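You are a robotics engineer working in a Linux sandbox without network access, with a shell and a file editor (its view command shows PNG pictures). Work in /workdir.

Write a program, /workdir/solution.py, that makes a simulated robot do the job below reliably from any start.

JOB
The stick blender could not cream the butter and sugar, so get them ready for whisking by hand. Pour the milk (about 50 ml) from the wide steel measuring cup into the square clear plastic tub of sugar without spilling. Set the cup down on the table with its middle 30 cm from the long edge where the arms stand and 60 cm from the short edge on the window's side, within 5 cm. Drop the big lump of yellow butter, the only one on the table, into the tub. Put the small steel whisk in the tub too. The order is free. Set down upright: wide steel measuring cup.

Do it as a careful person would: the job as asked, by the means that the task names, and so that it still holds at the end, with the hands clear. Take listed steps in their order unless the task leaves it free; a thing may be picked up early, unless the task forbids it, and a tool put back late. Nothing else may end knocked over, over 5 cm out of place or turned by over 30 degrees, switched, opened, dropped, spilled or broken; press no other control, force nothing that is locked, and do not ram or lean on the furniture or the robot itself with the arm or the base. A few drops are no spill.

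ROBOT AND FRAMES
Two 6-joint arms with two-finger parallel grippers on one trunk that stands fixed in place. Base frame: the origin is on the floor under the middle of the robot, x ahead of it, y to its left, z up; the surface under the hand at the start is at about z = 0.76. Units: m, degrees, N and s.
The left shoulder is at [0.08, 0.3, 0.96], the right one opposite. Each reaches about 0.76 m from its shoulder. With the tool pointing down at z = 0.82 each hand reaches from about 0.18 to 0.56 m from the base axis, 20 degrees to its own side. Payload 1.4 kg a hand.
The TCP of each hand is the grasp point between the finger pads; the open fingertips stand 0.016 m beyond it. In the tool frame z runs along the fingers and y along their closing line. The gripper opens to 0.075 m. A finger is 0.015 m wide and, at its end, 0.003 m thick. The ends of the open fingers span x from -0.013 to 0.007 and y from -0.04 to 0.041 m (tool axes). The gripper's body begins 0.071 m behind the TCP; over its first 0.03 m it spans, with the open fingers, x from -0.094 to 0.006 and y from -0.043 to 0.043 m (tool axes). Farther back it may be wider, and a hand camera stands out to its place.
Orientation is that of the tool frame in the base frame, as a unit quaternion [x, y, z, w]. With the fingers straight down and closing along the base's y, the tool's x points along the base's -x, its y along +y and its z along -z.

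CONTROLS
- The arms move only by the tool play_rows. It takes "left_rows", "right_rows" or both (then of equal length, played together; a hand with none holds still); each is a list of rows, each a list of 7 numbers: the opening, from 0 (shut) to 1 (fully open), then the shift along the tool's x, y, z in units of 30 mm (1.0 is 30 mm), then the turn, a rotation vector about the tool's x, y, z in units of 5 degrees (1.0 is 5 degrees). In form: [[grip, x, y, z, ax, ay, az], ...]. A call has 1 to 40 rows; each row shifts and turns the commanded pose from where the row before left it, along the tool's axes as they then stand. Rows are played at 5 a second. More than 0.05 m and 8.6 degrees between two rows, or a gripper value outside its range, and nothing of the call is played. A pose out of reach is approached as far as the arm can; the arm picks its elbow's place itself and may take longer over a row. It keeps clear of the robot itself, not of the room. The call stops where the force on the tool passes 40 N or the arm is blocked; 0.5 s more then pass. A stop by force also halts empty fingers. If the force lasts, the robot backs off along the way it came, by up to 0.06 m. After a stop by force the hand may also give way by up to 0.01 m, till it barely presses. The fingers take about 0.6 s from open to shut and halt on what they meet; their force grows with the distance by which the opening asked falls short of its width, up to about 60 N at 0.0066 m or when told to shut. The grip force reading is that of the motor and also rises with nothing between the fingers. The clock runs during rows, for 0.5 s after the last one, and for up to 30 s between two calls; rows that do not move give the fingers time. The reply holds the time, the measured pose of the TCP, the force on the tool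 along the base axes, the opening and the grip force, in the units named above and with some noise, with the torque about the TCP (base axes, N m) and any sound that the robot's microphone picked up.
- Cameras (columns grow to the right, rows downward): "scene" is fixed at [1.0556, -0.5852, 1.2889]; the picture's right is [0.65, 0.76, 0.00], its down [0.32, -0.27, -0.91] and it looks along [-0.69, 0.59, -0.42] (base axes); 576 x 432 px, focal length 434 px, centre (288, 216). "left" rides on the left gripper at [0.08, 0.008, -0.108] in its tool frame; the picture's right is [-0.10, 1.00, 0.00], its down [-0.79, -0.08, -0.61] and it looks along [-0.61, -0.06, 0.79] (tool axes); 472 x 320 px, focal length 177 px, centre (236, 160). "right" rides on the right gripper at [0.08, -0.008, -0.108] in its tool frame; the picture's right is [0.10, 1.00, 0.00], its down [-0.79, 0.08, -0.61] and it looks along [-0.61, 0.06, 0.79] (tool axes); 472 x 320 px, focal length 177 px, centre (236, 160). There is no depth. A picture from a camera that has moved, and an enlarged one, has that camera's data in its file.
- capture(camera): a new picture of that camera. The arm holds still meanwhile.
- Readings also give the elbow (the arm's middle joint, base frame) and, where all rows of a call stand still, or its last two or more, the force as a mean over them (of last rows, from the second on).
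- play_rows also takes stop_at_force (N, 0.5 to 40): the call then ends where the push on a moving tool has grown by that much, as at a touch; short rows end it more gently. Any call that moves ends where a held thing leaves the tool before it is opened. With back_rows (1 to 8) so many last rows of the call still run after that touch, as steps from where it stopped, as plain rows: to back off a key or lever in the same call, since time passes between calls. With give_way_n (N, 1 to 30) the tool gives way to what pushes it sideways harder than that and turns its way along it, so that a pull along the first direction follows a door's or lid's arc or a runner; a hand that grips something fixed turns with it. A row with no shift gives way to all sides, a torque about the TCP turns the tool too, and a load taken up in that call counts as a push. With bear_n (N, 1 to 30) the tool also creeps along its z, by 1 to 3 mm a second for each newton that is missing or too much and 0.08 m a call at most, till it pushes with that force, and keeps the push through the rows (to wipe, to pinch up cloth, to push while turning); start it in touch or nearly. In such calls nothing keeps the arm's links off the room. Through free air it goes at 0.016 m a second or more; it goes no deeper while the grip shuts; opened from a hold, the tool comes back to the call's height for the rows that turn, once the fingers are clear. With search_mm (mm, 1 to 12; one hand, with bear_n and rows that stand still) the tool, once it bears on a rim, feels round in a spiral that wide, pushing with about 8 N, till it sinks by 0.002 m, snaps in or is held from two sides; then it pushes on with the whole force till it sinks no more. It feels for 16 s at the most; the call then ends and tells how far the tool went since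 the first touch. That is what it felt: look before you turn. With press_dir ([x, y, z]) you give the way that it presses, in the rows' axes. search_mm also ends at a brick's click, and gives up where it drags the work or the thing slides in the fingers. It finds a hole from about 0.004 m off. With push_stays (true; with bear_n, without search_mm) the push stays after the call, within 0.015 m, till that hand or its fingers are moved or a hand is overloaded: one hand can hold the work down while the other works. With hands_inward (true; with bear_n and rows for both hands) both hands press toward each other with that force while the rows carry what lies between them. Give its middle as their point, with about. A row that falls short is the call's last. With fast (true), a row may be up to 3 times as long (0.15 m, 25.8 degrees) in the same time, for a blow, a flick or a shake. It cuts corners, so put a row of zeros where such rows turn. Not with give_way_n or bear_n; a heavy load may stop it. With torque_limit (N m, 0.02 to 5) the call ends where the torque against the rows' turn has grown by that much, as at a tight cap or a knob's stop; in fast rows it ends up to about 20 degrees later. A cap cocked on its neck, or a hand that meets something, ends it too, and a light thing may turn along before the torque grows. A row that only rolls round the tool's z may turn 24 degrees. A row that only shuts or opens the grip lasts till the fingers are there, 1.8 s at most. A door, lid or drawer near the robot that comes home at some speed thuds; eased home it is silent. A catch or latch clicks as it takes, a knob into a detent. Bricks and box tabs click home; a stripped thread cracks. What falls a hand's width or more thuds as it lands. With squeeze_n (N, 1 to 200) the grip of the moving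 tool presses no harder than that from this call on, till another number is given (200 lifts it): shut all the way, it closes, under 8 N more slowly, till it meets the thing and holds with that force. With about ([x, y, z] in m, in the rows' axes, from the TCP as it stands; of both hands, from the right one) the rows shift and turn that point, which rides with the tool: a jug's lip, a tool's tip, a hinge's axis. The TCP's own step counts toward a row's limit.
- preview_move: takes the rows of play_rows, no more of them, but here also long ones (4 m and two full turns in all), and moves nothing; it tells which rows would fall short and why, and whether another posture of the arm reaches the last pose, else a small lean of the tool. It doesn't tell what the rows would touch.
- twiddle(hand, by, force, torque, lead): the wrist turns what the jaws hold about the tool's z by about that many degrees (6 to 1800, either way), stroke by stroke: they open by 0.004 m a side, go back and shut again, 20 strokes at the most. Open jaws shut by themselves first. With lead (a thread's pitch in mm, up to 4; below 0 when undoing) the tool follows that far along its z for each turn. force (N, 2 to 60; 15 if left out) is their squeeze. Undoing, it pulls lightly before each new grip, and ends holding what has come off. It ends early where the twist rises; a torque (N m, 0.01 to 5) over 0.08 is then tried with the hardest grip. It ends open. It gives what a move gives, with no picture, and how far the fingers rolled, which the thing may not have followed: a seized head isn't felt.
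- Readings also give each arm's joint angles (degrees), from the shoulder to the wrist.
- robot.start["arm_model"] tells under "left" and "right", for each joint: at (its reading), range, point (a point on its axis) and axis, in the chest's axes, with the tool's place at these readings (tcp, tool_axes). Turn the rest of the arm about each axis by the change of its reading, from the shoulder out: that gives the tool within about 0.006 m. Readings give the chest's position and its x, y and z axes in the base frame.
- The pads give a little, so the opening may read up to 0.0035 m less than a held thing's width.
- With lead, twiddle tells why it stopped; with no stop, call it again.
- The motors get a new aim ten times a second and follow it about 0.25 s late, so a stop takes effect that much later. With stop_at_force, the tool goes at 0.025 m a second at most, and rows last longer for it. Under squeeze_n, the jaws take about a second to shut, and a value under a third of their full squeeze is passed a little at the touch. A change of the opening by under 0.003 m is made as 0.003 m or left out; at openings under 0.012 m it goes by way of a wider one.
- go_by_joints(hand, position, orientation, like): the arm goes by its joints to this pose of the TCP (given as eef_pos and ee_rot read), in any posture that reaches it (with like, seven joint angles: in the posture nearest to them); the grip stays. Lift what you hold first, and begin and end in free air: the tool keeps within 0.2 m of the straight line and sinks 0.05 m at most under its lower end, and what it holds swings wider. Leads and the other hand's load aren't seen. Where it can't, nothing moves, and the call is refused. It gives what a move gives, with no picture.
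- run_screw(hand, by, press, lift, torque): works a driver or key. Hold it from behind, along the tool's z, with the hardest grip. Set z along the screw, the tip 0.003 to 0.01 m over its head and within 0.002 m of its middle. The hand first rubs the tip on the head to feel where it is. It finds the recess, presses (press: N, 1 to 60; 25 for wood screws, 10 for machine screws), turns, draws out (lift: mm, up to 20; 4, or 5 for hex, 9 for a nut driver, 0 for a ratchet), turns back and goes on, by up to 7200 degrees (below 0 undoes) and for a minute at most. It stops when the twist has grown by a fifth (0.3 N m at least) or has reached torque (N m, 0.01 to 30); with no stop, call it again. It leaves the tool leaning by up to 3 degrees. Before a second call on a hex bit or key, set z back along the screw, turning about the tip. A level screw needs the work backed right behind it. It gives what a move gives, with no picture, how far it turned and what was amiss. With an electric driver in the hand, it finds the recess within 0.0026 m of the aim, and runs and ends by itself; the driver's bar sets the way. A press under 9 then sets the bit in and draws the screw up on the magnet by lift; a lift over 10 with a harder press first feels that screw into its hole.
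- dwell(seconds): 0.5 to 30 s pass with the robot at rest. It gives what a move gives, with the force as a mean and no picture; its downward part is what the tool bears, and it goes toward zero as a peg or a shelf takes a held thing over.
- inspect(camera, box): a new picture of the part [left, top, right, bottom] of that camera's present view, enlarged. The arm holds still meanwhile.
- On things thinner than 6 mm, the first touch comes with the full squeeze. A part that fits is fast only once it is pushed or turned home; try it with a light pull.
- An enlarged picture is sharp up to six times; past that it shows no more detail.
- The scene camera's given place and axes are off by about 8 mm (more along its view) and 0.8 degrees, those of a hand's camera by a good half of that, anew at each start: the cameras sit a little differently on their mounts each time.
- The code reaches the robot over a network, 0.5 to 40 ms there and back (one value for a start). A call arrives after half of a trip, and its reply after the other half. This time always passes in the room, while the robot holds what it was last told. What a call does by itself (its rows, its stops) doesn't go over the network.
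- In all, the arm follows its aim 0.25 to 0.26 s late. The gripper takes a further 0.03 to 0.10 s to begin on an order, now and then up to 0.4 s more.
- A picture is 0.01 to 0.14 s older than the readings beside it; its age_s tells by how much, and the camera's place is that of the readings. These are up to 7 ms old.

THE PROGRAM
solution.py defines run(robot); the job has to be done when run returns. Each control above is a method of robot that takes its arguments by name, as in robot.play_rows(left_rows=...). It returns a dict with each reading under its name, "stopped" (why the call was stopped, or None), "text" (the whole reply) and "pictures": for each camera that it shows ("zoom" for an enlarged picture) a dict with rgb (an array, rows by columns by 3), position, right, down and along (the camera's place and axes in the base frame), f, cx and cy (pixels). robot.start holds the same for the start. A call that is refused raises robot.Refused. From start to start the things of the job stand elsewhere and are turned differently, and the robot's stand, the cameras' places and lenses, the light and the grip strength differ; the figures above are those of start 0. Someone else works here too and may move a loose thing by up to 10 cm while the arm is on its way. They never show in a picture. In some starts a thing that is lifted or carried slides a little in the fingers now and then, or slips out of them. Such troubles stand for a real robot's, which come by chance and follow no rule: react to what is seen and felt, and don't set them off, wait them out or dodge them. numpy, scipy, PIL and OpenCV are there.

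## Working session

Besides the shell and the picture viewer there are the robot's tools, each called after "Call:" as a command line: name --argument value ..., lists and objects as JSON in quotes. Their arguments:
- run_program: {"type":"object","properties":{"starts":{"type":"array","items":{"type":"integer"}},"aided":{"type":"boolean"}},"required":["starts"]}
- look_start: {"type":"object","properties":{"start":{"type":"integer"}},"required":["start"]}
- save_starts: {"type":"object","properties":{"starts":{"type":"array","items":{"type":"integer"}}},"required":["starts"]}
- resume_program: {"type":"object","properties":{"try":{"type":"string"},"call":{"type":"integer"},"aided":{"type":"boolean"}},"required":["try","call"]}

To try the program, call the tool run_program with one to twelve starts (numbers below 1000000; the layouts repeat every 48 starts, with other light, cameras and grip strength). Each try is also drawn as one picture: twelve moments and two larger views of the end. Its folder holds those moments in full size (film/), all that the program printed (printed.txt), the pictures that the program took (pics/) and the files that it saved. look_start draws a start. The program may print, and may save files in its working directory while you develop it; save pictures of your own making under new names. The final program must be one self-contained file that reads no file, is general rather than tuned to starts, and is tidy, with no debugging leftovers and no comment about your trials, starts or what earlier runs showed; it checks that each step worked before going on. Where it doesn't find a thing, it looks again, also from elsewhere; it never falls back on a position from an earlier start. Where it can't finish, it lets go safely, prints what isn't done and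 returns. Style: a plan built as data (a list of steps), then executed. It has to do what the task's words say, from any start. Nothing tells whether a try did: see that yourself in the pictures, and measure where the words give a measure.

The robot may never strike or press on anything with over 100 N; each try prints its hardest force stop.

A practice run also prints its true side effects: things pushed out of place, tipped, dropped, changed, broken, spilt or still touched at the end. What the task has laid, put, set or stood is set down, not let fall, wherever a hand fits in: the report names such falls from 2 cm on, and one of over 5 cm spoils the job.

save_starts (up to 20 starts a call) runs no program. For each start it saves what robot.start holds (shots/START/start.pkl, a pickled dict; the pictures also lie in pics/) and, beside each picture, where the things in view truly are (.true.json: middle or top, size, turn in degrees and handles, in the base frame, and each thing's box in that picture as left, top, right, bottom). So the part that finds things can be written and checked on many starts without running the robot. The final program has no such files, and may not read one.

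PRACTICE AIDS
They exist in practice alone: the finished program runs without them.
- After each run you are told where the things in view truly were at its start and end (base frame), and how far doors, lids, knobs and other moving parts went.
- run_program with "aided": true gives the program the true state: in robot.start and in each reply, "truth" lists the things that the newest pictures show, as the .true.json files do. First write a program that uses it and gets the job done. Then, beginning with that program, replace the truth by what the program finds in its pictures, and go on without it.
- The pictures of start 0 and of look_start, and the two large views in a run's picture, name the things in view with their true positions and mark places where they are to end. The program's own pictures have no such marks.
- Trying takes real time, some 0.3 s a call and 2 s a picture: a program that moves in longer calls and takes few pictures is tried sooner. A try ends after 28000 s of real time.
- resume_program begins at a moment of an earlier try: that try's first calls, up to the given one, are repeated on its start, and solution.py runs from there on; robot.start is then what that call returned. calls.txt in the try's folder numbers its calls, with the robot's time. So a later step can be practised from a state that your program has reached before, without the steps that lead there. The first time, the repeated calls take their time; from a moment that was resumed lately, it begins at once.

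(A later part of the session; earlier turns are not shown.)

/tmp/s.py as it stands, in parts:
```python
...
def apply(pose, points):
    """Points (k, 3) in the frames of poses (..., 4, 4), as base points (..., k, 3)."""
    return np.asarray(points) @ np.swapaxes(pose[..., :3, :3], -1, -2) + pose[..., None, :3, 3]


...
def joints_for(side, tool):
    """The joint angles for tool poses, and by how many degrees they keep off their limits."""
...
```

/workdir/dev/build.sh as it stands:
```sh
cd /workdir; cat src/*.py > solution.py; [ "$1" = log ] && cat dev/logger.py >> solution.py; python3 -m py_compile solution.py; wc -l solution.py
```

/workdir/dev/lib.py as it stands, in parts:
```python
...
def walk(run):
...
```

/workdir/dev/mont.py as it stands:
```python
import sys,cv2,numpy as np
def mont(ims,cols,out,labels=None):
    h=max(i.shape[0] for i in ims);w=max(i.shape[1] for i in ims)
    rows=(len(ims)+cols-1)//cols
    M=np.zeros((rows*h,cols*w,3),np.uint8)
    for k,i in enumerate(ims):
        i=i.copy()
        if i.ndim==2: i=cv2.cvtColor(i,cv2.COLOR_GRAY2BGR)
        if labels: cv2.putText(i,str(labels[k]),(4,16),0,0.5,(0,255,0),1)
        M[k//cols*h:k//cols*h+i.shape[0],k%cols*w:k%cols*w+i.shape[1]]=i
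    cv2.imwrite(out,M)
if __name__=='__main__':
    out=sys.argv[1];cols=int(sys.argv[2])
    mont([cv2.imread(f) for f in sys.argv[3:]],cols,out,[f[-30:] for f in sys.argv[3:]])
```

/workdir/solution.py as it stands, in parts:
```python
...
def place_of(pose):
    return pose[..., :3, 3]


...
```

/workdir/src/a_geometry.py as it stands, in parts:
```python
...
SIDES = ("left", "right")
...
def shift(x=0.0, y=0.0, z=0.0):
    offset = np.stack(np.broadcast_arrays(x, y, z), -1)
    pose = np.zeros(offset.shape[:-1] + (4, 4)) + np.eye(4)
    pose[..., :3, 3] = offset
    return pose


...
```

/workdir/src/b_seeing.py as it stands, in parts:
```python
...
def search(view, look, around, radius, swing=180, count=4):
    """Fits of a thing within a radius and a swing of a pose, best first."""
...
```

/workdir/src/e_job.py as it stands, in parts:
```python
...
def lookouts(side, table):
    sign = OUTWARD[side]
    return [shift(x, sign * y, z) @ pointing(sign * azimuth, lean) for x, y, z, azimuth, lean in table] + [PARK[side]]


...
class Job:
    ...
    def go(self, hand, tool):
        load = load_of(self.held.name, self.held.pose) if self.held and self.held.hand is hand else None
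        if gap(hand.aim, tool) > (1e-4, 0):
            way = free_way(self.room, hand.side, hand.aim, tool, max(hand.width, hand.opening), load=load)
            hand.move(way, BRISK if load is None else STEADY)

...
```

```bash
cd /workdir && sed -i 's/if gap(hand.aim, tool) > (1e-4, 0):/if max(gap(hand.aim, tool)) > 1e-3:/; s/^OTHER_LOOKOUTS = .*/OTHER_LOOKOUTS = [(0.33, 0.06, 1.02, -35, 14), (0.48, 0.33, 1.02, -35, 30), (0.36, 0.42, 1.0, 10, 8)]/' src/e_job.py && sh dev/build.sh log && cp solution.py /tmp/s.py; cd /tmp && python3 -c "
import s,numpy as np
for T in s.lookouts('left',s.OTHER_LOOKOUTS): j,sp=s.joints_for('left',T);print(j.round(),sp.round(),s.apply(T,[s.CAMERA_IN_TOOL]).round(2).tolist())"
```

```text
1501 solution.py
[-42.  17. -16.  74.   2.  -6.] 14.0 [[0.25, 0.12, 1.11]]
[  8.  20. -17.  64. -20.  39.] 24.0 [[0.38, 0.4, 1.07]]
[21. 14. -6. 75. -2. 11.] 13.0 [[0.27, 0.4, 1.1]]
[ 29. -13.  14.  77. -16.  52.] 11.0 [[0.17, 0.45, 1.1]]
```

Call:
run_program --starts '[0,1]' --aided true

```text
start 0: the program ran to its end; ended at 266 s after 233 calls; force stops 0; side effects: none; picture: runs/008_start0/film.png
truly, at the start (base frame, m): butter piece middle [0.394, 0.04, 0.789], turned -161.0 degrees; clear plastic tub middle [0.621, -0.011, 0.831], turned 4.0 degrees; wide steel measuring cup middle [0.411, 0.188, 0.808], turned -75.0 degrees; baking table top [0.77, 0.09, 0.76], turned -90.0 degrees; small steel whisk middle [0.602, -0.268, 0.783], turned -1.0 degrees; sponge middle [0.4, -0.5, 0.776]; kitchen scale tare button middle [0.609, 0.365, 0.779], slid to -0.0 (shut 0.0, open 0.002); kitchen scale middle [0.695, 0.42, 0.769], turned -90.0 degrees; large glass mixing bowl middle [0.704, -0.517, 0.813], turned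 -90.0 degrees; steel serving spoon middle [0.752, -0.51, 0.833], turned -173.0 degrees; dial middle [0.61, 0.65, 0.808], turned to 0.0 degrees (shut 0.0, open 355.0); kitchen timer middle [0.61, 0.65, 0.777], turned -90.0 degrees; salt mill plunger middle [0.768, -0.099, 0.878], slid to -0.0 (shut 0.0, open 0.016); steel salt mill middle [0.768, -0.099, 0.812], turned -90.0 degrees
truly, at the end (base frame, m): butter piece middle [0.645, -0.001, 0.797], turned -112.0 degrees; clear plastic tub middle [0.621, -0.011, 0.831], turned 4.0 degrees; wide steel measuring cup middle [0.591, 0.182, 0.808], turned -52.0 degrees; baking table top [0.77, 0.09, 0.76], turned -90.0 degrees; small steel whisk middle [0.585, -0.034, 0.882], turned -5.0 degrees; sponge middle [0.4, -0.5, 0.776]
truly, parts that move: kitchen scale tare button slides from 0 (shut) to 2 (open) mm: -0 at the start, -0 to -0 on the way, -0 at the end; dial turns from 0 (shut) to 355 (open) degrees: 0 at the start, 0 to 0 on the way, 0 at the end; salt mill plunger slides from 0 (shut) to 16 (open) mm: -0 at the start, -0 to -0 on the way, -0 at the end
drop the butter into the tub: no hand can take the butter where it is
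drop the butter into the tub: no hand can take the butter where it is
drop the butter into the tub: no hand can take the butter where it is
Not done: drop the butter into the tub

start 1: the program ran to its end; ended at 408 s after 333 calls; force stops 0; side effects: tub was pushed out of place; picture: runs/008_start1/film.png
truly, at the start (base frame, m): butter piece middle [0.417, -0.109, 0.789], turned -175.0 degrees; clear plastic tub middle [0.597, -0.046, 0.831], turned -129.0 degrees; wide steel measuring cup middle [0.404, -0.02, 0.808], turned 91.0 degrees; baking table top [0.72, 0.04, 0.76], turned -90.0 degrees; small steel whisk middle [0.318, -0.321, 0.783], turned 48.0 degrees; kitchen scale tare button middle [0.559, 0.315, 0.779], slid to -0.0 (shut 0.0, open 0.002); sponge middle [0.35, -0.55, 0.776]; kitchen scale middle [0.645, 0.37, 0.769], turned -90.0 degrees; dial middle [0.56, 0.6, 0.808], turned to 0.0 degrees (shut 0.0, open 355.0); salt mill plunger middle [0.718, -0.149, 0.878], slid to -0.0 (shut 0.0, open 0.016); kitchen timer middle [0.56, 0.6, 0.777], turned -90.0 degrees; steel salt mill middle [0.718, -0.149, 0.812], turned -90.0 degrees; large glass mixing bowl middle [0.654, -0.567, 0.813], turned -90.0 degrees; steel serving spoon middle [0.702, -0.56, 0.833], turned -173.0 degrees; strawberry middle [0.776, -0.24, 0.781], turned 8.0 degrees; silicone spatula middle [0.69, 0.6, 0.766], turned -90.0 degrees
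truly, at the end (base frame, m): butter piece middle [0.654, -0.12, 0.804], turned 176.0 degrees; clear plastic tub middle [0.628, -0.136, 0.831], turned -77.0 degrees; wide steel measuring cup middle [0.567, 0.109, 0.808], turned -37.0 degrees; baking table top [0.72, 0.04, 0.76], turned -90.0 degrees; small steel whisk middle [0.647, -0.158, 0.86], turned 144.0 degrees; sponge middle [0.35, -0.55, 0.776]; kitchen scale tare button middle [0.559, 0.315, 0.779], slid to -0.0 (shut 0.0, open 0.002); dial middle [0.56, 0.6, 0.808], turned to 0.0 degrees (shut 0.0, open 355.0); kitchen timer middle [0.56, 0.6, 0.777], turned -90.0 degrees
truly, parts that move: kitchen scale tare button slides from 0 (shut) to 2 (open) mm: -0 at the start, -0 to -0 on the way, -0 at the end; dial turns from 0 (shut) to 355 (open) degrees: 0 at the start, 0 to 0 on the way, 0 at the end; salt mill plunger slides from 0 (shut) to 16 (open) mm: -0 at the start, -0 to -0 on the way, -0 at the end
set the cup down at its place: no hand can take the cup where it is
set the cup down at its place: no hand can take the cup where it is
set the cup down at its place: no hand can take the cup where it is
Not done: set the cup down at its place
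```

```bash
cd /workdir; cat runs/008_start0/dev.txt | cut -c1-170; echo; cat runs/008_start1/dev.txt | cut -c1-170
```

```text
4 t2   sight left tub 0.51 [-226  588   -3   -5] g [-229  584]
5 t2   sight left butter 0.89 [-9  7 26 15] g [ 8 -7]
6 t2   sight left cup 0.88 [  1 -10  12  -2] g [ 10 -11]
7 t2   sight left whisk 0.78 [  8 -28   4  -3] g [ 13 -34]
10 t5   sight left tub 0.91 [ 5 -4 13 -2] g [ 20 -14]
11 t5   sight left butter 0.79 [20 -5 -7  1] g [18 -2]
11 t5   sight left cup -
12 t5   sight left whisk 0.81 [11 -5 14 -4] g [ 23 -24]
15 t9   sight left tub 0.58 [ 24 477  39  -7] g [106 480]
16 t9   sight left butter 0.86 [-11  47  23  19] g [ 6 18]
18 t9   sight left cup 0.53 [-100 -399   69  124] g [ -49 -599]
19 t9   sight left whisk 0.79 [ 36 -79 -47  -7] g [-22  20]
22 t13   sight right tub 0.58 [129 471 -11 -44] g [106 443]
23 t13   sight right butter 0.80 [ 1  8 -2 65] g [0 7]
24 t13   sight right cup 0.87 [-9  5  8 -1] g [-3 16]
25 t13   sight right whisk 0.85 [21  8 -4  3] g [17  9]
28 t16   sight right tub 0.91 [2 3 4 3] g [6 6]
29 t16   sight right butter 0.87 [  4  -3   0 -15] g [ 4 -2]
30 t16   sight right cup 0.98 [-4 -2  7  9] g [-2  6]
31 t16   sight right whisk 0.96 [15  3  1  1] g [15  3]
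34 t21   sight right tub 0.58 [-142  202   23   25] g [-113  263]
35 t21   sight right butter 0.79 [-12 -20  -2 -85] g [-13 -23]
35 t21   sight right cup -
36 t21   sight right whisk 0.80 [-4 -2  5  3] g [3 1]
38 t21   sight scene tub 0.89 [-16  -4  -5   1] g [-11 -10]
39 t21   sight scene butter 0.86 [-16 -12  -5  -2] g [ -9 -19]
40 t21   sight scene cup 0.79 [-21 -12   0   9] g [-22 -12]
41 t21   sight scene whisk 0.68 [-8 -8  3  2] g [-11  -6]
41 t21 FOUND tub [ 2 -7  0  3] butter [ 3 -4  0 15] cup [-5 -4  0 -2] whisk [ 5 -4  0  1]
43 t21   sight scene tub 0.89 [-16  -4  -5   0] g [-11 -10]
45 t21   sight left tub 0.56 [ 80   0  -9 -25] g [63 14]
48 t21   sight right tub -
52 t31 GOAL [0.589, 0.184] err [ 9. 34.]
55 t36   sight left butter 0.92 [ 4 -8 12  8] g [  7 -14]
55 t36 look_at butter left [ 0.3  0.  -1. ] [-1.   0.  -0.3] ok
59 t40 close_in butter False step [-2.  4. -4.] err [ 1 -4  8  8]
63 t49 TRUE grasp butter take butter [0.394, 0.04, 0.789] -> [0.4, 0.042, 0.789] -160.0 0
64 t51 grasp butter ok 0.034 off [1. 0. 1.]
65 t51 choose drop 0.86
67 t56 at tub butter true-believed [  7.  -1. -11.] from tub [ 3. -8. 55.] tilt 44
71 t59 at tub butter true-believed [  6.   0. -11.] from tub [ 8. -6. 15.] tilt 44
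72 t61 !! drop_butter - heard thud
79 t66 CHECK butter_is_in_tub False
81 t69   sight left butter -
83 t71   sight left butter -
85 t74   sight left butter -
87 t76   sight right butter -
91 t78   sight right butter -
93 t81   sight right butter -
95 t81   sight scene butter 0.85 [-18  -3   7 -35] g [-24   6]
97 t85   sight left butter -
100 t87   sight left butter 0.78 [17 -1 20 -2] g [ 37 -33]
104 t90   sight left butter 0.74 [ 20 -10  -1   1] g [19 -9]
106 t93   sight left butter -
108 t96   sight right butter -
111 t99   sight right butter 0.82 [  5   9  11 -33] g [15 25]
114 t102   sight right butter 0.80 [ -3   3  13 -44] g [14 21]
116 t104   sight right butter -
118 t104   sight scene butter 0.85 [-16  -6  10 -35] g [-24   6]
118 t104 FOUND butter [ 37 -33   0  -2]
123 t104 CHECK butter_is_in_tub False
128 t104 CHECK butter_is_in_tub False
133 t104 CHECK butter_is_in_tub False
136 t109   sight left cup 0.85 [ 5 -5  9 -2] g [13 -4]
136 t109 look_at cup left [-0.5  0.  -0.9] [ 0.9 -0.  -0.5] ok
140 t113 close_in cup False step [ 2.  0. -6.] err [ 7 -5  3 -1]
146 t123 grasp cup ok 0.0166 off [-4. -1. -1.]
150 t131 STOP lower cup set_down take 8 stopped in row 9 (left hand): the force on the tool changed 
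150 t131 lower cup tool-target [-1. -0.  2.]
156 t142   sight right cup 0.78 [-6  6 11 -1] g [23 39]
156 t142 look_at cup right [-0.9  0.  -0.4] [ 0.4 -0.  -0.9] ok
160 t146 close_in cup False step [ 1.  2. -2.] err [-5  8  9 -1]
166 t157 grasp cup ok 0.0166 off [-0. -0. -0.]
167 t157 choose pour 0.67
172 t157 white {'scene': 1.12}
174 t163 at tub cup true-believed [ 0. -1. -6.] from tub [-41.  33.  84.] tilt 1
177 t165 at tub cup true-believed [-0. -1. -7.] from tub [-39.  33.  73.] tilt 1
194 t199 white {'scene': 1.55}
194 t199 CHECK milk_is_in_tub True
198 t210 lower cup tool-target [6. 6. 7.]
204 t221   sight left cup 0.81 [ 8 -4 13 -9] g [21 -7]
204 t221 CHECK cup_is_at_goal True
208 t227   sight right whisk 0.75 [ 4  4 -1  0] g [3 4]
208 t227 look_at whisk right [ 0.6  0.  -0.8] [-0.8  0.  -0.6] ok
212 t231 close_in whisk False step [10. -1.  1.] err [14  3  0  0]
215 t236 STOP grasp whisk take 14 stopped in row 8 (right hand): the force on the tool changed
216 t238 TRUE grasp whisk take whisk [0.602, -0.268, 0.783] -> [0.603, -0.261, 0.782] -2.0 18
217 t241 grasp whisk ok 0.0166 off [ 3.  1. -2.]
218 t241 choose insert 0.37
222 t249 at tub whisk true-believed [-2. -2.  8.] from tub [-20. -15. 123.] tilt 84
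224 t252 at tub whisk true-believed [-2. -0.  9.] from tub [-22. -15.  37.] tilt 84
225 t256 TRUE lower - insert_whisk butter [0.64, -0.016, 0.804] -> [0.645, -0.003, 0.797] -118.0 41
225 t256 STOP lower - insert_whisk 8 stopped in row 13 (right hand): the force on the tool change
226 t258 lower whisk tool-target [-0.  2. 20.]
228 t261 TRUE let_go - insert_whisk whisk [0.588, -0.034, 0.885] -> [0.585, -0.034, 0.882] -5.0 95
234 t266 CHECK whisk_is_in_tub True
234 t266 END cup-goal [11. 32.] axis [28. 45.] tilt 0 butter [ 24.  10. -34.] whisk [-36. -23.  51.]
234 t266 cpu 26

4 t2   sight right tub 0.61 [-17 439  29  26] g [ 32 515]
5 t2   sight right butter 0.91 [ 13  24  15 -79] g [25 30]
6 t2   sight right cup 0.95 [-3 17 24  6] g [15 35]
7 t2   sight right whisk 0.89 [23  8 -9  0] g [20 11]
10 t5   sight right tub 0.83 [-2 12 34  1] g [32 32]
11 t5   sight right butter 0.98 [24 11 -2 -6] g [24 10]
12 t5   sight right cup 0.92 [15 13  3  7] g [15 15]
13 t5   sight right whisk 0.78 [ 388  460  -12 -179] g [376 449]
16 t9   sight right tub 0.61 [-124  190   -8   35] g [-132  173]
17 t9   sight right butter 0.88 [ 20   0 -22  21] g [  3 -23]
18 t9   sight right cup 0.83 [ -4 -28   2  13] g [ -2 -25]
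19 t9   sight right whisk 0.81 [ 22 -22  -6   2] g [ 19 -24]
23 t13   sight left tub -
24 t13   sight left butter 0.93 [-14  16  33  17] g [ 10 -18]
25 t13   sight left cup 0.99 [  6 -13   5  -4] g [ 10 -17]
26 t13   sight left whisk 0.57 [215 604  30 -51] g [249 612]
29 t17   sight left tub 0.92 [ 2 -6 16 -1] g [ 18 -19]
30 t17   sight left butter 0.98 [ 4 14 26 10] g [12 -9]
31 t17   sight left cup 0.90 [12 -8  3 -4] g [ 13 -10]
32 t17   sight left whisk 0.66 [414  21 -36  89] g [377  64]
35 t21   sight left tub 0.57 [  3 369   1  27] g [  6 369]
36 t21   sight left butter 0.85 [ 28 -68 -32  37] g [  3 -10]
37 t21   sight left cup 0.99 [ 3 -4 -3 -5] g [1 0]
38 t21   sight left whisk 0.80 [ 411  895  -10 -149] g [395 892]
40 t21   sight scene tub 0.95 [3 6 7 1] g [-4 -8]
41 t21   sight scene butter 0.71 [ 4  2  1 -6] g [3 1]
42 t21   sight scene cup 0.95 [7 9 9 1] g [-5 -6]
43 t21   sight scene whisk 0.73 [ 59   1 -14   4] g [77 35]
43 t21 FOUND tub [13  2  0 -1] butter [13  1  0 -6] cup [7 1 0 6] whisk [39  8  0  0]
45 t21   sight scene tub 0.95 [3 7 7 1] g [-4 -8]
46 t21   sight left tub -
48 t21   sight right tub 0.52 [35 24 -1 -7] g [33 22]
52 t31 GOAL [0.548, 0.116] err [18. 16.]
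56 t37   sight right butter 0.93 [11 11  6 -6] g [11 14]
56 t37 look_at butter right [-0.3  0.  -1. ] [ 1.  -0.  -0.3] ok
59 t40 close_in butter False step [-8. -2. -2.] err [ 3  9  4 -6]
65 t52 grasp butter ok 0.0342 off [2. 2. 3.]
66 t52 choose drop 0.83
68 t57 at tub butter true-believed [  5.  -4. -14.] from tub [12. -3. 51.] tilt 31
72 t61 at tub butter true-believed [  6.  -4. -13.] from tub [20. -3. 12.] tilt 32
73 t62 !! drop_butter - heard thud
80 t68 CHECK butter_is_in_tub True
83 t72   sight left cup 0.97 [  6 -12  10   1] g [ 15 -12]
83 t72 look_at cup left [ 0.5 -0.  -0.9] [-0.9 -0.  -0.5] ok
87 t76 close_in cup False step [ 0.  4. -1.] err [ 6 -8  9  0]
93 t86 grasp cup ok 0.0163 off [-3. -1. -2.]
96 t98 lower cup tool-target [-2. -6.  4.]
102 t108   sight right cup 0.67 [ 3  8 15 -3] g [28 82]
102 t108 look_at cup right [-0.9  0.  -0.4] [ 0.4 -0.  -0.9] ok
106 t113 close_in cup False step [-4.  4.  3.] err [-1 12 19 -3]
112 t123 grasp cup ok 0.0166 off [ 1.  0. -1.]
113 t123 choose pour 0.8
116 t123 white {'scene': 1.55}
119 t128   sight scene tub 0.79 [3 7 8 1] g [-4 -9]
119 t128 at tub cup true-believed [  7. -12. -17.] from tub [-23.  29.  72.] tilt 7
124 t132   sight scene tub 0.77 [3 8 8 1] g [-4 -8]
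124 t132 at tub cup true-believed [  7. -12. -17.] from tub [-20.  32.  64.] tilt 7
135 t162   sight scene tub 0.79 [2 5 6 0] g [-4 -8]
137 t162 white {'scene': 2.1}
137 t162 CHECK milk_is_in_tub True
141 t173 STOP lower cup set_down stand_cup 8 stopped in row 12 (right hand): the force on the tool change
142 t176 lower cup tool-target [13. 11. 18.]
143 t177 !! let_go cup set_down stand_cup right hand out of reach, approached as far as the arm can row 1 (row 1: the arm can't take that pose from this posture; short by
145 t184 TRUE park - look_down_on cu butter [0.626, -0.053, 0.805] -> [0.632, -0.062, 0.805] 149.0 11
145 t184 TRUE park - look_down_on cu tub [0.597, -0.046, 0.831] -> [0.602, -0.067, 0.831] -103.0 0
148 t187   sight left cup 0.87 [  8 -12  12  -3] g [ 16 -16]
152 t195   sight right cup 0.60 [-1 27 25  5] g [47 72]
152 t195 CHECK cup_is_at_goal False
155 t197   sight right cup 0.60 [ -44  -92   21 -144] g [-20 -57]
155 t197 look_at cup right [-0.9  0.  -0.4] [ 0.4 -0.  -0.9] AGAIN
156 t202 TRUE park cup take butter [0.632, -0.062, 0.805] -> [0.653, -0.119, 0.805] 174.0 12
156 t202 TRUE park cup take tub [0.602, -0.067, 0.831] -> [0.628, -0.136, 0.831] -77.0 0
159 t207   sight left cup 0.87 [ 4 -1  5 -2] g [ 5 -2]
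159 t207 look_at cup left [-0.5  0.  -0.9] [-0.9 -0.   0.5] AGAIN
164 t217   sight right cup -
164 t217 look_at cup right [-0.7  0.  -0.7] [ 0.7 -0.  -0.7] AGAIN
167 t220   sight right cup 0.60 [ 0 33 31  4] g [53 82]
170 t222   sight right cup 0.67 [ 2 17 27  1] g [28 51]
173 t225   sight right cup -
176 t228   sight left cup 0.56 [-410   96    2   64] g [-410   96]
179 t230   sight left cup 0.87 [ 7 -9 18 -2] g [ 21 -14]
182 t232   sight left cup -
184 t232   sight scene cup 0.73 [ -3 -11  -3  -2] g [-1 -7]
184 t232 FOUND cup [20 16  0  1]
188 t238   sight right cup -
188 t238 look_at cup right [-0.8  0.  -0.6] [ 0.6 -0.  -0.8] AGAIN
191 t242   sight right cup 0.59 [-1 32 33  4] g [56 85]
194 t244   sight right cup 0.66 [ 2 19 26  0] g [28 51]
198 t247   sight right cup -
202 t250   sight left cup 0.53 [-401   -3    6 -153] g [-401   -4]
205 t252   sight left cup 0.88 [ 7 -9 18 -2] g [ 21 -14]
208 t255   sight left cup 0.60 [-29 190  -2 131] g [-32 191]
210 t255   sight scene cup 0.72 [ -3 -11  -3  -2] g [-1 -7]
210 t255 FOUND cup [20 17  0  4]
213 t259   sight left cup 0.89 [  8 -12  12  -2] g [ 16 -16]
217 t267   sight right cup 0.61 [ 0 28 23  4] g [43 67]
217 t267 CHECK cup_is_at_goal False
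220 t269   sight right cup -
220 t269 look_at cup right [-0.9  0.  -0.4] [ 0.4 -0.  -0.9] AGAIN
223 t273   sight right cup 0.60 [-2 31 34  4] g [57 86]
226 t275   sight right cup 0.68 [ 0 19 27  1] g [26 53]
230 t278   sight right cup -
233 t281   sight left cup 0.62 [ -6 -15  19 -65] g [ 19 -22]
236 t283   sight left cup 0.88 [  6 -11  18  -2] g [ 20 -16]
239 t286   sight left cup -
241 t286   sight scene cup 0.72 [ -3 -11  -2  -2] g [-1 -7]
241 t286 FOUND cup [19 10  0  4]
244 t290   sight left cup 0.89 [  8 -12  12  -3] g [ 16 -16]
248 t298   sight right cup 0.59 [-1 27 25  4] g [47 73]
248 t298 CHECK cup_is_at_goal False
250 t300   sight right cup -
250 t300 look_at cup right [-0.9  0.  -0.4] [ 0.4 -0.  -0.9] AGAIN
253 t305   sight right cup 0.60 [-2 31 33  4] g [56 85]
256 t307   sight right cup 0.68 [ 3 19 26  0] g [29 52]
260 t310   sight right cup -
264 t312   sight left cup 0.54 [-402   -1    3 -153] g [-402   -2]
267 t315   sight left cup 0.87 [ 7 -9 18 -2] g [ 22 -14]
270 t317   sight left cup -
272 t317   sight scene cup 0.72 [ -3 -11  -3  -2] g [-1 -7]
272 t317 FOUND cup [-402   -2    0 -153]
275 t322   sight left cup 0.88 [  8 -12  12  -2] g [ 16 -15]
279 t329   sight right cup 0.61 [-1 27 25  4] g [47 72]
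279 t329 CHECK cup_is_at_goal False
282 t337   sight right whisk 0.80 [ -80 -124   -3 -175] g [ -79 -122]
282 t337 look_at whisk right [ 0.3  0.  -0.9] [0.9 0.  0.3] AGAIN
285 t344   sight right whisk 0.74 [  0 -10   5   4] g [ 3 -5]
285 t344 look_at whisk right [ 0.  0. -1.] [1. 0. 0.] AGAIN
288 t351   sight right whisk 0.77 [  0 -13  -4   4] g [  1 -13]
288 t351 look_at whisk right [ 0.2  0.2 -1. ] [ 1.  -0.   0.2] ok
290 t353 close_in whisk False step [10. 21.  4.] err [10  8  0 -1]
291 t355 TRUE grasp whisk take whisk [0.318, -0.321, 0.783] -> [0.317, -0.316, 0.782] 49.0 18
292 t357 STOP grasp whisk take 14 stopped in row 8 (right hand): the force on the tool changed
293 t359 TRUE grasp whisk take whisk [0.318, -0.317, 0.782] -> [0.344, -0.334, 0.783] 37.0 11
295 t363 grasp whisk FAILED 0.0451
298 t365   sight right whisk 0.74 [  5 -17   0   5] g [  5 -17]
298 t365 look_at whisk right [ 0.2  0.2 -1. ] [ 1.  -0.   0.2] AGAIN
301 t367   sight right whisk 0.75 [  3 -18  -5   6] g [  4 -18]
301 t367 look_at whisk right [ 0.2  0.2 -1. ] [ 1.  -0.   0.2] ok
305 t372 close_in whisk False step [-15.   1.   5.] err [-12 -17   0   6]
309 t378 STOP grasp whisk take 14 stopped in row 9 (right hand): the force on the tool changed
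310 t380 TRUE grasp whisk take whisk [0.342, -0.332, 0.782] -> [0.346, -0.336, 0.782] 39.0 21
311 t382 grasp whisk ok 0.016 off [-2.  7. -2.]
313 t382   sight scene tub 0.63 [-23 -52 -15   0] g [-10 -15]
313 t382 TUB MOVED [ 8 -5  0 -2]
313 t382 choose insert 1.0
317 t392   sight scene tub 0.57 [-20 -45 -13   3] g [ -8 -13]
317 t392 at tub whisk true-believed [  4.   2. -24.] from tub [ 17. -14.  97.] tilt 90
322 t397   sight scene tub 0.55 [-20 -44 -13   1] g [ -9 -13]
322 t397 at tub whisk true-believed [  3.   3. -24.] from tub [ 17. -13.  10.] tilt 89
323 t401 lower whisk tool-target [ 4. -0.  7.]
325 t404 TRUE let_go - insert_whisk whisk [0.648, -0.153, 0.861] -> [0.647, -0.158, 0.86] 144.0 90
328 t407   sight scene tub 0.62 [-21 -45 -13   0] g [ -9 -14]
330 t407   sight right tub 0.58 [58 30  4 10] g [66 36]
330 t407 TUB MOVED [46 16  0 16]
334 t407 CHECK whisk_is_in_tub True
334 t407 END cup-goal [37.  9.] axis [50. 26.] tilt 0 butter [ 26.  16. -27.] whisk [ 19. -22.  29.]
334 t407 cpu 45
```

```bash
cd /workdir; ls -ld --time-style=full-iso runs/00[6-8]*/ | awk '{print $7,$9}'; ls -l --time-style=full-iso runs/008_start0 runs/008_start1 runs/007_start1 | awk '{print $5,$7,$9}'; ls -l --time-style=full-iso runs/008_start1/pics | awk '{print $7,$9}' | sed -n '2p;50p;100p;200p;$p'; head -30 runs/008_start1/calls.txt | cut -c1-150; ls -l --time-style=full-iso dev/job1.py
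```

```text
10:44:00.818774366 runs/006_start0/
10:44:17.174774871 runs/007_start1/
10:44:33.178775366 runs/007_start2/
10:44:55.714776063 runs/007_start3/
10:45:11.542776552 runs/007_start4/
10:43:54.746774178 runs/007_start5/
10:44:20.782774983 runs/007_start6/
10:44:44.866775727 runs/007_start7/
10:45:00.186776201 runs/007_start8/
11:39:21.674877043 runs/008_start0/
12:09:29.926932952 runs/008_start1/
  
  
2330 00:00:00.000000000 calls.txt
3244 10:44:17.179908410 cams.pkl
4096 10:32:59.078753905 film
1313010 00:00:00.000000000 film.png
32795081 10:29:30.318747451 log.pkl
4096 10:29:30.295014465 pics
4569 10:26:53.521744987 printed.txt
33342 09:54:00.116491266 solution.py
  
  
  
4636 00:00:00.000000000 calls.txt
5388 11:38:11.606479002 dev.txt
4096 11:39:21.650877042 film
1587277 00:00:00.000000000 film.png
71461587 11:38:11.626874877 log.pkl
12288 11:38:11.264349138 pics
249 11:38:11.598874876 printed.txt
73788 11:11:35.724820711 solution.py
  
  
  
6727 00:00:00.000000000 calls.txt
9060 12:06:34.605576278 dev.txt
4096 12:09:29.898932951 film
1339779 00:00:00.000000000 film.png
100477512 12:06:34.642927532 log.pkl
20480 12:06:34.250659414 pics
244 12:06:34.598927531 printed.txt
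73788 11:11:35.975779431 solution.py
00:00:00.000000000 000_left.json
00:00:00.000000000 030_left.json
00:00:00.000000000 073_scene.json
00:00:00.000000000 210_zoom.json
00:00:00.000000000 367_zoom.png
1 1.9 s play_rows
2 1.9 s capture
3 2.2 s inspect
4 2.5 s inspect
5 2.8 s inspect
6 3.2 s inspect
7 5.2 s play_rows
8 5.3 s capture
9 5.6 s inspect
10 5.9 s inspect
11 6.1 s inspect
12 6.6 s inspect
13 9.3 s play_rows
14 9.3 s capture
15 9.7 s inspect
16 10.0 s inspect
17 10.3 s inspect
18 11.2 s inspect
19 13.2 s play_rows
20 13.2 s capture
21 13.4 s inspect
22 13.6 s inspect
23 13.8 s inspect
24 14.1 s inspect
25 14.5 s inspect
26 16.6 s play_rows
27 16.6 s capture
28 16.8 s inspect
29 17.1 s inspect
30 17.4 s inspect
-rw-r--r-- 1 agent agent 6739 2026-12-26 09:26:38.587845746 +0000 dev/job1.py
```

View /workdir/runs/008_start1/film.png

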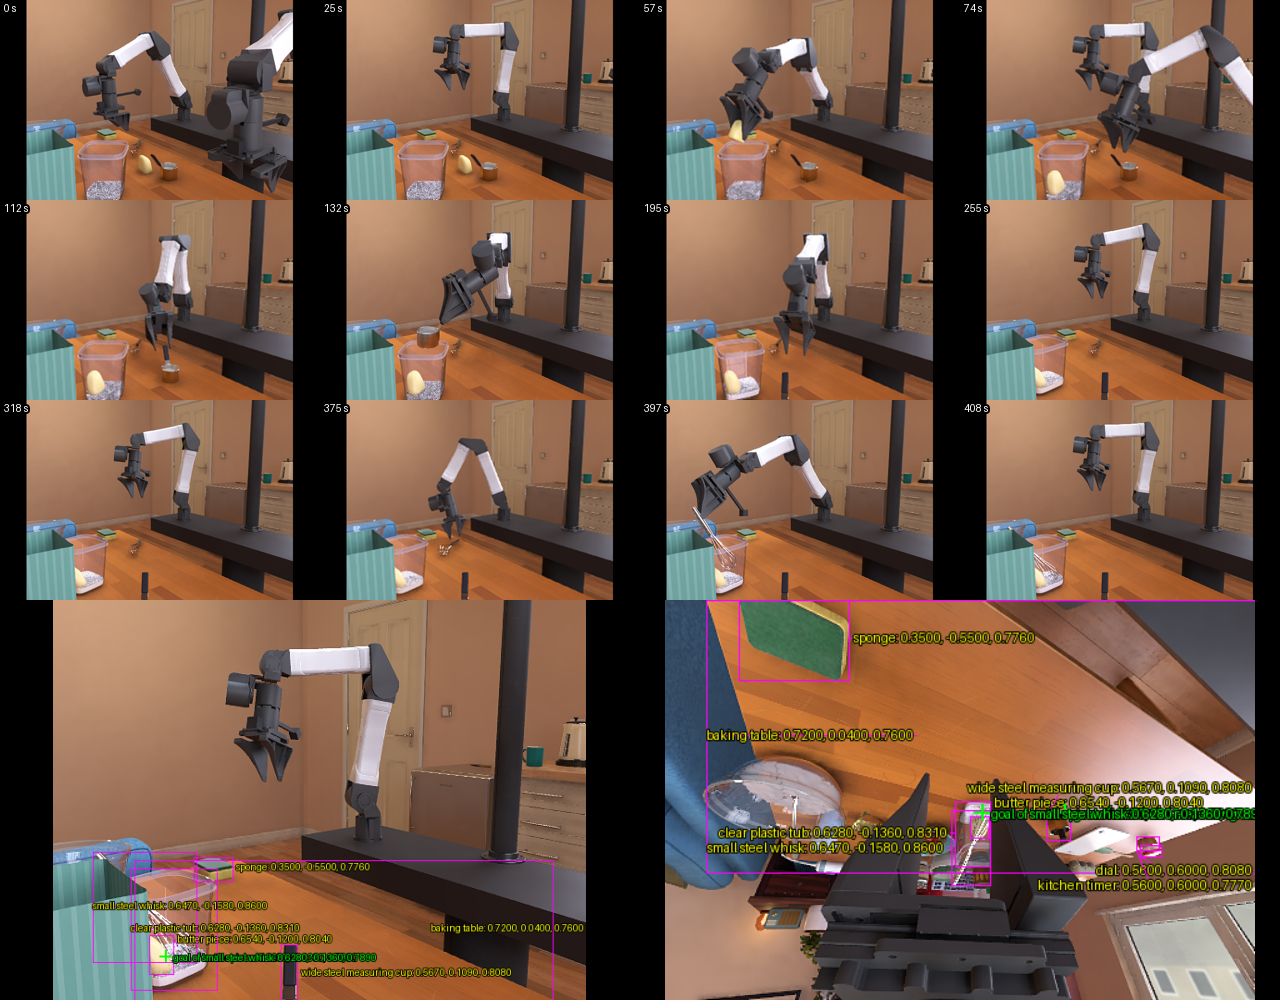

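```bash
cd /workdir && ls -l --time-style=full-iso runs/007_*/printed.txt runs/006*/printed.txt runs/006*/solution.py | awk '{print $7,$9}'; for r in runs/007_start1 runs/008_start0 runs/008_start1; do echo $r $(grep -c play_rows $r/calls.txt) $(grep -c -E "capture|inspect" $r/calls.txt) $(tail -1 $r/calls.txt); done
cat > dev/calls.py <<'E'
from lib import *
a,b=int(sys.argv[2]),int(sys.argv[3])
for i,n,k,o,S in walk(sys.argv[1]):
    if a<=i<=b and n=='play_rows':
        s='left' if 'left_rows' in k else 'right';T=S['tool'][s]
        print(i,k['tag'][:30],s,len(k[s+'_rows']),(place_of(T)*1000).round(),'z',(T[:3,2]*100).round(),'q',np.round(o[s+'_joint angles']),'F',o[s+'_contact_force'],o['left_width' if s=='left' else 'right_width'],[(x,o[x]) for x in o if 'reach' in x])
E
python3 dev/calls.py runs/008_start1 136 157
```

```text
09:48:55.070620827 runs/006_start0/printed.txt
09:28:13.987747778 runs/006_start0/solution.py
10:26:53.521744987 runs/007_start1/printed.txt
10:23:25.926956348 runs/007_start2/printed.txt
10:24:07.255154881 runs/007_start3/printed.txt
10:28:54.731709012 runs/007_start4/printed.txt
10:26:22.432842600 runs/007_start5/printed.txt
10:28:23.868745926 runs/007_start6/printed.txt
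10:30:48.922901713 runs/007_start7/printed.txt
10:27:18.167084802 runs/007_start8/printed.txt
runs/007_start1 61 58 120 173.1 s capture
runs/008_start0 106 126 233 265.9 s inspect
runs/008_start1 144 188 333 408.3 s inspect
137 set_down cup stand_cup right 23 [518.  82. 863.] z [ 58.  68. -45.] q [ 37.  42.   0.  97. -22.  78.  -6.] F [-1.7, -0.2, 3.9] 0.0163 []
138 set_down cup stand_cup right 3 [517.  81. 858.] z [ 57.  68. -46.] q [ 37.  43.   0.  97. -22.  79.  -6.] F [-2.5, -1.4, 1.0] 0.0163 []
139 set_down cup stand_cup right 3 [520.  82. 860.] z [ 58.  68. -45.] q [ 37.  43.   0.  96. -22.  78.  -6.] F [-4.9, -3.5, 1.2] 0.0163 []
140 lower cup set_down stand_cup right 12 [532.  93. 848.] z [ 61.  71. -35.] q [ 37.  48.   0.  97. -34.  78.  -6.] F [0.4, 0.5, 0.6] 0.0163 []
141 lower cup set_down stand_cup right 10 [532.  93. 845.] z [ 61.  72. -34.] q [ 37.  48.   0.  97. -35.  78.  -6.] F [-0.8, -1.2, 6.0] 0.0163 []
142 let_go cup set_down stand_cup right 2 [533.  93. 848.] z [ 61.  72. -34.] q [ 37.  48.   0.  97. -35.  78.  -6.] F [-2.1, -0.6, 0.3] 0.0502 [('right hand out of reach, approached as far as the arm can', "row 1 (row 1: the arm can't take that pose from this posture; short by 0.0 m and 7.0 degrees)")]
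143 let_go cup set_down stand_cup right 8 [474.  33. 820.] z [ 60.  71. -36.] q [ 35.  40.   0. 121. -49.  76.  -6.] F [2.6, 3.2, -2.4] 0.0502 []
144 park - look_down_on cup_is_at_ right 21 [ 256. -410.  990.] z [ 31.  14. -94.] q [-32. -15.   0. 115.  70.  74. -56.] F [-3.8, 1.9, -3.1] 0.0502 []
145 look_down_on - cup_is_at_goal left 13 [513. 129. 968.] z [ 31. -13. -94.] q [20. 42.  0. 50. 68. 90. -0.] F [-10.3, 4.9, -4.5] 0.0506 []
148 park - look_down_on cup_is_at_ left 13 [ 275.  402. 1033.] z [ 31. -13. -94.] q [-28. -12.   0. 102.  77.  75. -51.] F [3.1, 1.6, 1.5] 0.0506 []
149 look_down_on - cup_is_at_goal right 17 [465.  42. 902.] z [ 48.  41. -77.] q [40. 34.  0. 84. 22. 90. -0.] F [-3.2, -3.0, 1.9] 0.0502 []
152 look_at cup take right 7 [544.  80. 861.] z [ 48.  76. -44.] q [ 33.  47.   0.  88. -17.  68. -11.] F [-0.8, -1.2, 1.9] 0.0502 []
155 park cup take right 20 [ 261. -412.  991.] z [ 31.  15. -94.] q [-32. -14.   0. 114.  70.  73. -56.] F [3.2, 0.8, 0.2] 0.0502 []
156 look_at cup take left 23 [538. 150. 916.] z [ -1. -50. -87.] q [ 4. 52.  0. 54. 72. 60. 92.] F [-7.2, 0.4, -0.5] 0.0506 []
```

```bash
cd /workdir && python3 - <<'E'
import sys;sys.path.insert(0,'dev')
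from lib import *
cmd=None
for i,n,k,o,S in walk('runs/008_start1'):
    if i==0: cmd={s:S['tool'][s] for s in SIDES}
    if n=='play_rows':
        s='left' if 'left_rows' in k else 'right'
        rows=k[s+'_rows']
        m=re.search(r'row (\d+)',o.get('stopped') or '')
        for r in rows[:int(m[1]) if m else None]:
            P=shift(*np.array(r[1:4])*.03);P[:3,:3]=Rotation.from_rotvec(np.array(r[4:])*5,degrees=True).as_matrix();cmd[s]=cmd[s]@P
        T=S['tool'][s]
        if s=='right' and (100<i<160 or i>280): print(i,k['tag'][:20],len(rows),'tool-cmd',((place_of(T)-place_of(cmd[s]))*1000).round(),Rotation.from_matrix(T[:3,:3]@cmd[s][:3,:3].T).as_rotvec(degrees=True),o[s+'_contact_force'],(o.get('stopped') or '')[:20])
        if i in(141,142): print(o['text'][:900])
E
```

```text
102 close_in cup take 5 tool-cmd [-1.  0.  2.] [ 0.1 -0.3  0.3] [0.8, -1.9, -1.9] 
103 close_in cup take 3 tool-cmd [-2. -1.  1.] [-0.  0. -0.] [-1.7, -1.6, 1.8] 
104 close_in cup take 3 tool-cmd [-1. -1.  0.] [ 0.1 -0.1 -0. ] [-2.1, -1.4, 1.0] 
106 grasp cup take 4 tool-cmd [-4. -3. -2.] [-0.2  0.4  0. ] [-2.4, -2.2, 1.8] 
107 grasp cup take 3 tool-cmd [-2. -2.  1.] [ 0.1 -0.3  0.2] [-2.9, -2.8, 1.8] 
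108 grasp cup take 3 tool-cmd [-1. -1.  2.] [-0.  -0.1  0.2] [-1.5, -1.9, 2.7] 
109 grasp cup take 7 tool-cmd [-3. -3.  1.] [-0.3  0.3  0.2] [-2.9, -1.6, 2.2] 
110 grasp cup take 2 tool-cmd [-1. -2.  1.] [ 0.1 -0.1  0.1] [-1.0, -2.1, 2.3] 
111 grasp cup take 9 tool-cmd [ -5.  -5. -13.] [-1.3  2.1 -0.2] [-0.1, 1.0, -5.6] 
116 pour_milk - 24 tool-cmd [-3. -1. -7.] [-0.5  1.4  0.9] [-5.2, -6.9, -4.5] 
119 pour_milk - 4 tool-cmd [-3. -1. -3.] [-0.6  1.4  0.7] [3.2, 3.5, 0.9] 
120 pour_milk - 3 tool-cmd [-4. -2. -6.] [-0.5  1.4  0.8] [-4.1, -5.9, -3.0] 
121 pour_milk - 3 tool-cmd [-4. -1. -5.] [-0.4  1.3  0.8] [-4.4, -4.7, -2.6] 
124 pour_milk - 10 tool-cmd [-5.  0. -7.] [-1.4  1.3  0.3] [-0.9, 0.1, -1.7] 
125 pour_milk - 20 tool-cmd [-5. -1. -1.] [-0.8  0.6  0.2] [-0.9, 0.5, -0.1] 
126 pour_milk - 20 tool-cmd [-2.  0.  3.] [-1.3 -0.3 -0.2] [-1.9, 1.3, 1.4] 
127 pour_milk - 4 tool-cmd [-2.  0. -5.] [-1.4  0.8 -0.3] [3.9, 1.3, 0.7] 
128 pour_milk - 4 tool-cmd [-1.  0. -8.] [-1.4  0.7 -0.3] [-3.7, 0.0, -3.1] 
129 pour_milk - 18 tool-cmd [0. 1. 4.] [-1.  -0.6 -0.5] [-1.3, 0.6, 0.8] 
130 pour_milk - 4 tool-cmd [-1.  1.  2.] [-1.  -0.2 -0.3] [0.4, 0.8, 1.3] 
132 pour_milk - 26 tool-cmd [-2. -3. -6.] [-0.2  1.2  0. ] [-3.5, -4.8, -3.4] 
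137 set_down cup stand_c 23 tool-cmd [-2. -1.  2.] [-0.6  0.6 -0.2] [-1.7, -0.2, 3.9] 
138 set_down cup stand_c 3 tool-cmd [-5. -2. -1.] [-0.8  0.9 -0.3] [-2.5, -1.4, 1.0] 
139 set_down cup stand_c 3 tool-cmd [-5. -2. -2.] [-0.6  0.6 -0.2] [-4.9, -3.5, 1.2] 
140 lower cup set_down s 12 tool-cmd [12. 10. 40.] [ 3.3 -4.5  0.1] [0.4, 0.5, 0.6] stopped in row 12 (r
141 lower cup set_down s 10 tool-cmd [28. 23. 75.] [ 7.1 -9.4  0.4] [-0.8, -1.2, 6.0] 
time: 175.6
left_eef_pos: [0.2721, 0.3995, 1.0319]
left_ee_rot: [0.215, 0.961, -0.039, 0.168]
left_contact_force: [-1.3, 0.1, 0.5]
left_torque: [-0.02, 0.0, 0.0]
left_width: 0.0506
left_grasp_force: 0.1
left_joint angles: [-28.2, -12.2, 0.0, 102.8, 77.4, 74.1, -51.8]
left_elbow: [0.028, 0.283, 1.218]
right_eef_pos: [0.5325, 0.0932, 0.8448]
right_ee_rot: [-0.354, 0.738, 0.235, 0.524]
right_contact_force: [-0.8, -1.2, 6.0]
right_torque: [-0.06, 0.1, -0.05]
right_width: 0.0163
right_grasp_force: 31.7
right_joint angles: [37.0, 48.3, 0.0, 96.9, -34.9, 78.1, -5.9]
right_elbow: [0.2329, -0.1692, 1.1359]
right joints allow a turn about the tool's z of: [120.0, -110.0]
chest position: [-0.0003, 0.0, 0.9601]
chest axes: [[1.0, 0.0, 0.0001], [0.0, 1.0, 0.0], [-0.0001, 0.0, 1.0]]
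142 let_go cup set_down  2 tool-cmd [29. 23. 78.] [ 7.2 -9.7  0.2] [-2.1, -0.6, 0.3] 
time: 177.2
left_eef_pos: [0.2721, 0.3994, 1.0319]
left_ee_rot: [0.215, 0.961, -0.039, 0.168]
left_contact_force: [-0.1, 0.3, -0.2]
left_mean force: [0.12, -0.19, 0.13]
left_torque: [-0.01, 0.0, -0.01]
left_width: 0.0506
left_grasp_force: 0.0
left_joint angles: [-28.2, -12.2, 0.0, 102.8, 77.4, 74.1, -51.8]
left_elbow: [0.028, 0.283, 1.218]
right_eef_pos: [0.5334, 0.0931, 0.8477]
right_ee_rot: [-0.353, 0.737, 0.234, 0.527]
right_contact_force: [-2.1, -0.6, 0.3]
right_mean force: [-1.86, -0.88, 0.98]
right_torque: [0.0, -0.02, 0.02]
right_width: 0.0502
right_grasp_force: 0.1
right_joint angles: [37.0, 48.1, 0.0, 96.8, -34.9, 78.1, -5.9]
right_elbow: [0.2329, -0.17, 1.1358]
right hand out of reach, approached as far as the arm can: row 1 (row 1: the arm can't take that pose from this posture; short by 0.0 m and 7.0 degrees)
right joints allow a turn about the tool's z of: [120.0, -110.0]
ch
143 let_go cup set_down  8 tool-cmd [ 7.  9. 14.] [ 6.5 -8.1  0. ] [2.6, 3.2, -2.4] 
144 park - look_down_on  21 tool-cmd [-23. -18. -65.] [ 7.  -9.5  0.4] [-3.8, 1.9, -3.1] 
149 look_down_on - cup_i 17 tool-cmd [-3. -5. 27.] [ 6.8 -9.2  0.4] [-3.2, -3.0, 1.9] 
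152 look_at cup take 7 tool-cmd [ 7.  7. 47.] [ 7.2 -9.8  0.1] [-0.8, -1.2, 1.9] 
155 park cup take 20 tool-cmd [-19. -19. -63.] [ 7.2 -9.5  0.5] [3.2, 0.8, 0.2] 
282 look_at whisk take 29 tool-cmd [ -8.  -7. -83.] [ 7.5 -9.1 -0.1] [0.8, 0.6, -1.1] 
285 look_at whisk take 28 tool-cmd [ -7.  -7. -49.] [ 6.6 -9.4  0.5] [-2.4, 0.3, -0.6] 
288 close_in whisk take 8 tool-cmd [ 16.   3. -61.] [ 7.  -9.9  0.7] [0.8, 1.2, 1.6] 
290 grasp whisk take 5 tool-cmd [ 15. -13. -47.] [ 4.  -8.9 -0.8] [-5.2, -10.6, 18.0] 
291 grasp whisk take 11 tool-cmd [  5. -51. -34.] [-3.  -5.5 -2.4] [-1.3, -1.1, 4.4] stopped in row 8 (ri
292 grasp whisk take 2 tool-cmd [  6. -47. -36.] [-1.7 -6.4 -2.2] [0.2, -1.2, 2.9] 
293 let_go whisk grasp t 2 tool-cmd [  1. -41. -34.] [ 0.1 -5.2 -2.4] [-2.0, -1.2, 4.4] 
294 let_go whisk grasp t 8 tool-cmd [ -2. -41. -41.] [-0.7 -6.  -2.3] [0.6, 0.7, -2.2] 
295 look_at whisk take 5 tool-cmd [-12. -46. -29.] [-1.7 -6.5 -2.4] [-2.6, 1.5, 1.4] 
298 look_at whisk take 4 tool-cmd [-12. -43. -27.] [-1.4 -6.1 -1.6] [-1.0, 1.7, -0.5] 
301 close_in whisk take 8 tool-cmd [  4. -45. -32.] [-1.3 -6.7 -2.2] [0.1, 1.6, 2.7] 
302 close_in whisk take 4 tool-cmd [  2. -43. -35.] [-1.3 -6.5 -2.2] [-1.1, 3.5, 1.3] 
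303 close_in whisk take 3 tool-cmd [  3. -43. -34.] [-1.2 -6.6 -2.3] [-1.9, 3.7, 0.9] 
305 grasp whisk take 4 tool-cmd [  5. -45. -36.] [-1.1 -6.5 -2.4] [1.4, -0.2, -0.4] 
306 grasp whisk take 3 tool-cmd [  3. -43. -37.] [-1.  -6.3 -2.4] [-0.2, 3.5, -0.7] 
307 grasp whisk take 3 tool-cmd [  3. -43. -37.] [-1.2 -6.5 -2.5] [0.2, 2.7, 1.3] 
308 grasp whisk take 9 tool-cmd [ 10. -51. -19.] [-1.4 -6.9 -2.3] [0.0, -0.9, 0.1] stopped in row 9 (ri
309 grasp whisk take 2 tool-cmd [ 11. -52. -20.] [-1.8 -7.2 -2.5] [0.3, -1.8, 1.2] 
310 grasp whisk take 9 tool-cmd [  4. -49. -24.] [-1.6 -6.6 -2.2] [0.3, 1.0, -2.9] 
313 insert_whisk - 37 tool-cmd [-15. -60.  19.] [-1.9 -7.2 -2.3] [-5.7, -2.1, -1.9] 
314 insert_whisk - 3 tool-cmd [-16. -61.  19.] [-1.9 -6.9 -2.3] [-7.4, -1.3, -4.3] 
317 insert_whisk - 9 tool-cmd [ -4. -62.  15.] [-2.1 -6.3 -2.2] [2.8, 0.3, 0.2] 
318 insert_whisk - 3 tool-cmd [ -6. -62.  10.] [-2.1 -6.1 -2.2] [-0.9, -0.2, -2.6] 
319 insert_whisk - 3 tool-cmd [ -6. -62.  11.] [-2.1 -6.1 -2.2] [-7.8, -1.7, -3.4] 
322 lower - insert_whisk 15 tool-cmd [  8. -63.  33.] [-1.6 -8.6 -2.2] [1.3, 0.5, 2.9] 
323 let_go - insert_whis 2 tool-cmd [  7. -63.  30.] [-1.6 -8.5 -2.2] [-1.0, -0.6, 0.9] 
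324 let_go - insert_whis 8 tool-cmd [ -1. -57.   4.] [-1.8 -5.8 -2.3] [5.8, 2.0, -0.5] 
325 park - insert_whisk 13 tool-cmd [-17. -45. -21.] [-2.  -7.  -2.5] [3.8, -1.3, 2.8] 
```

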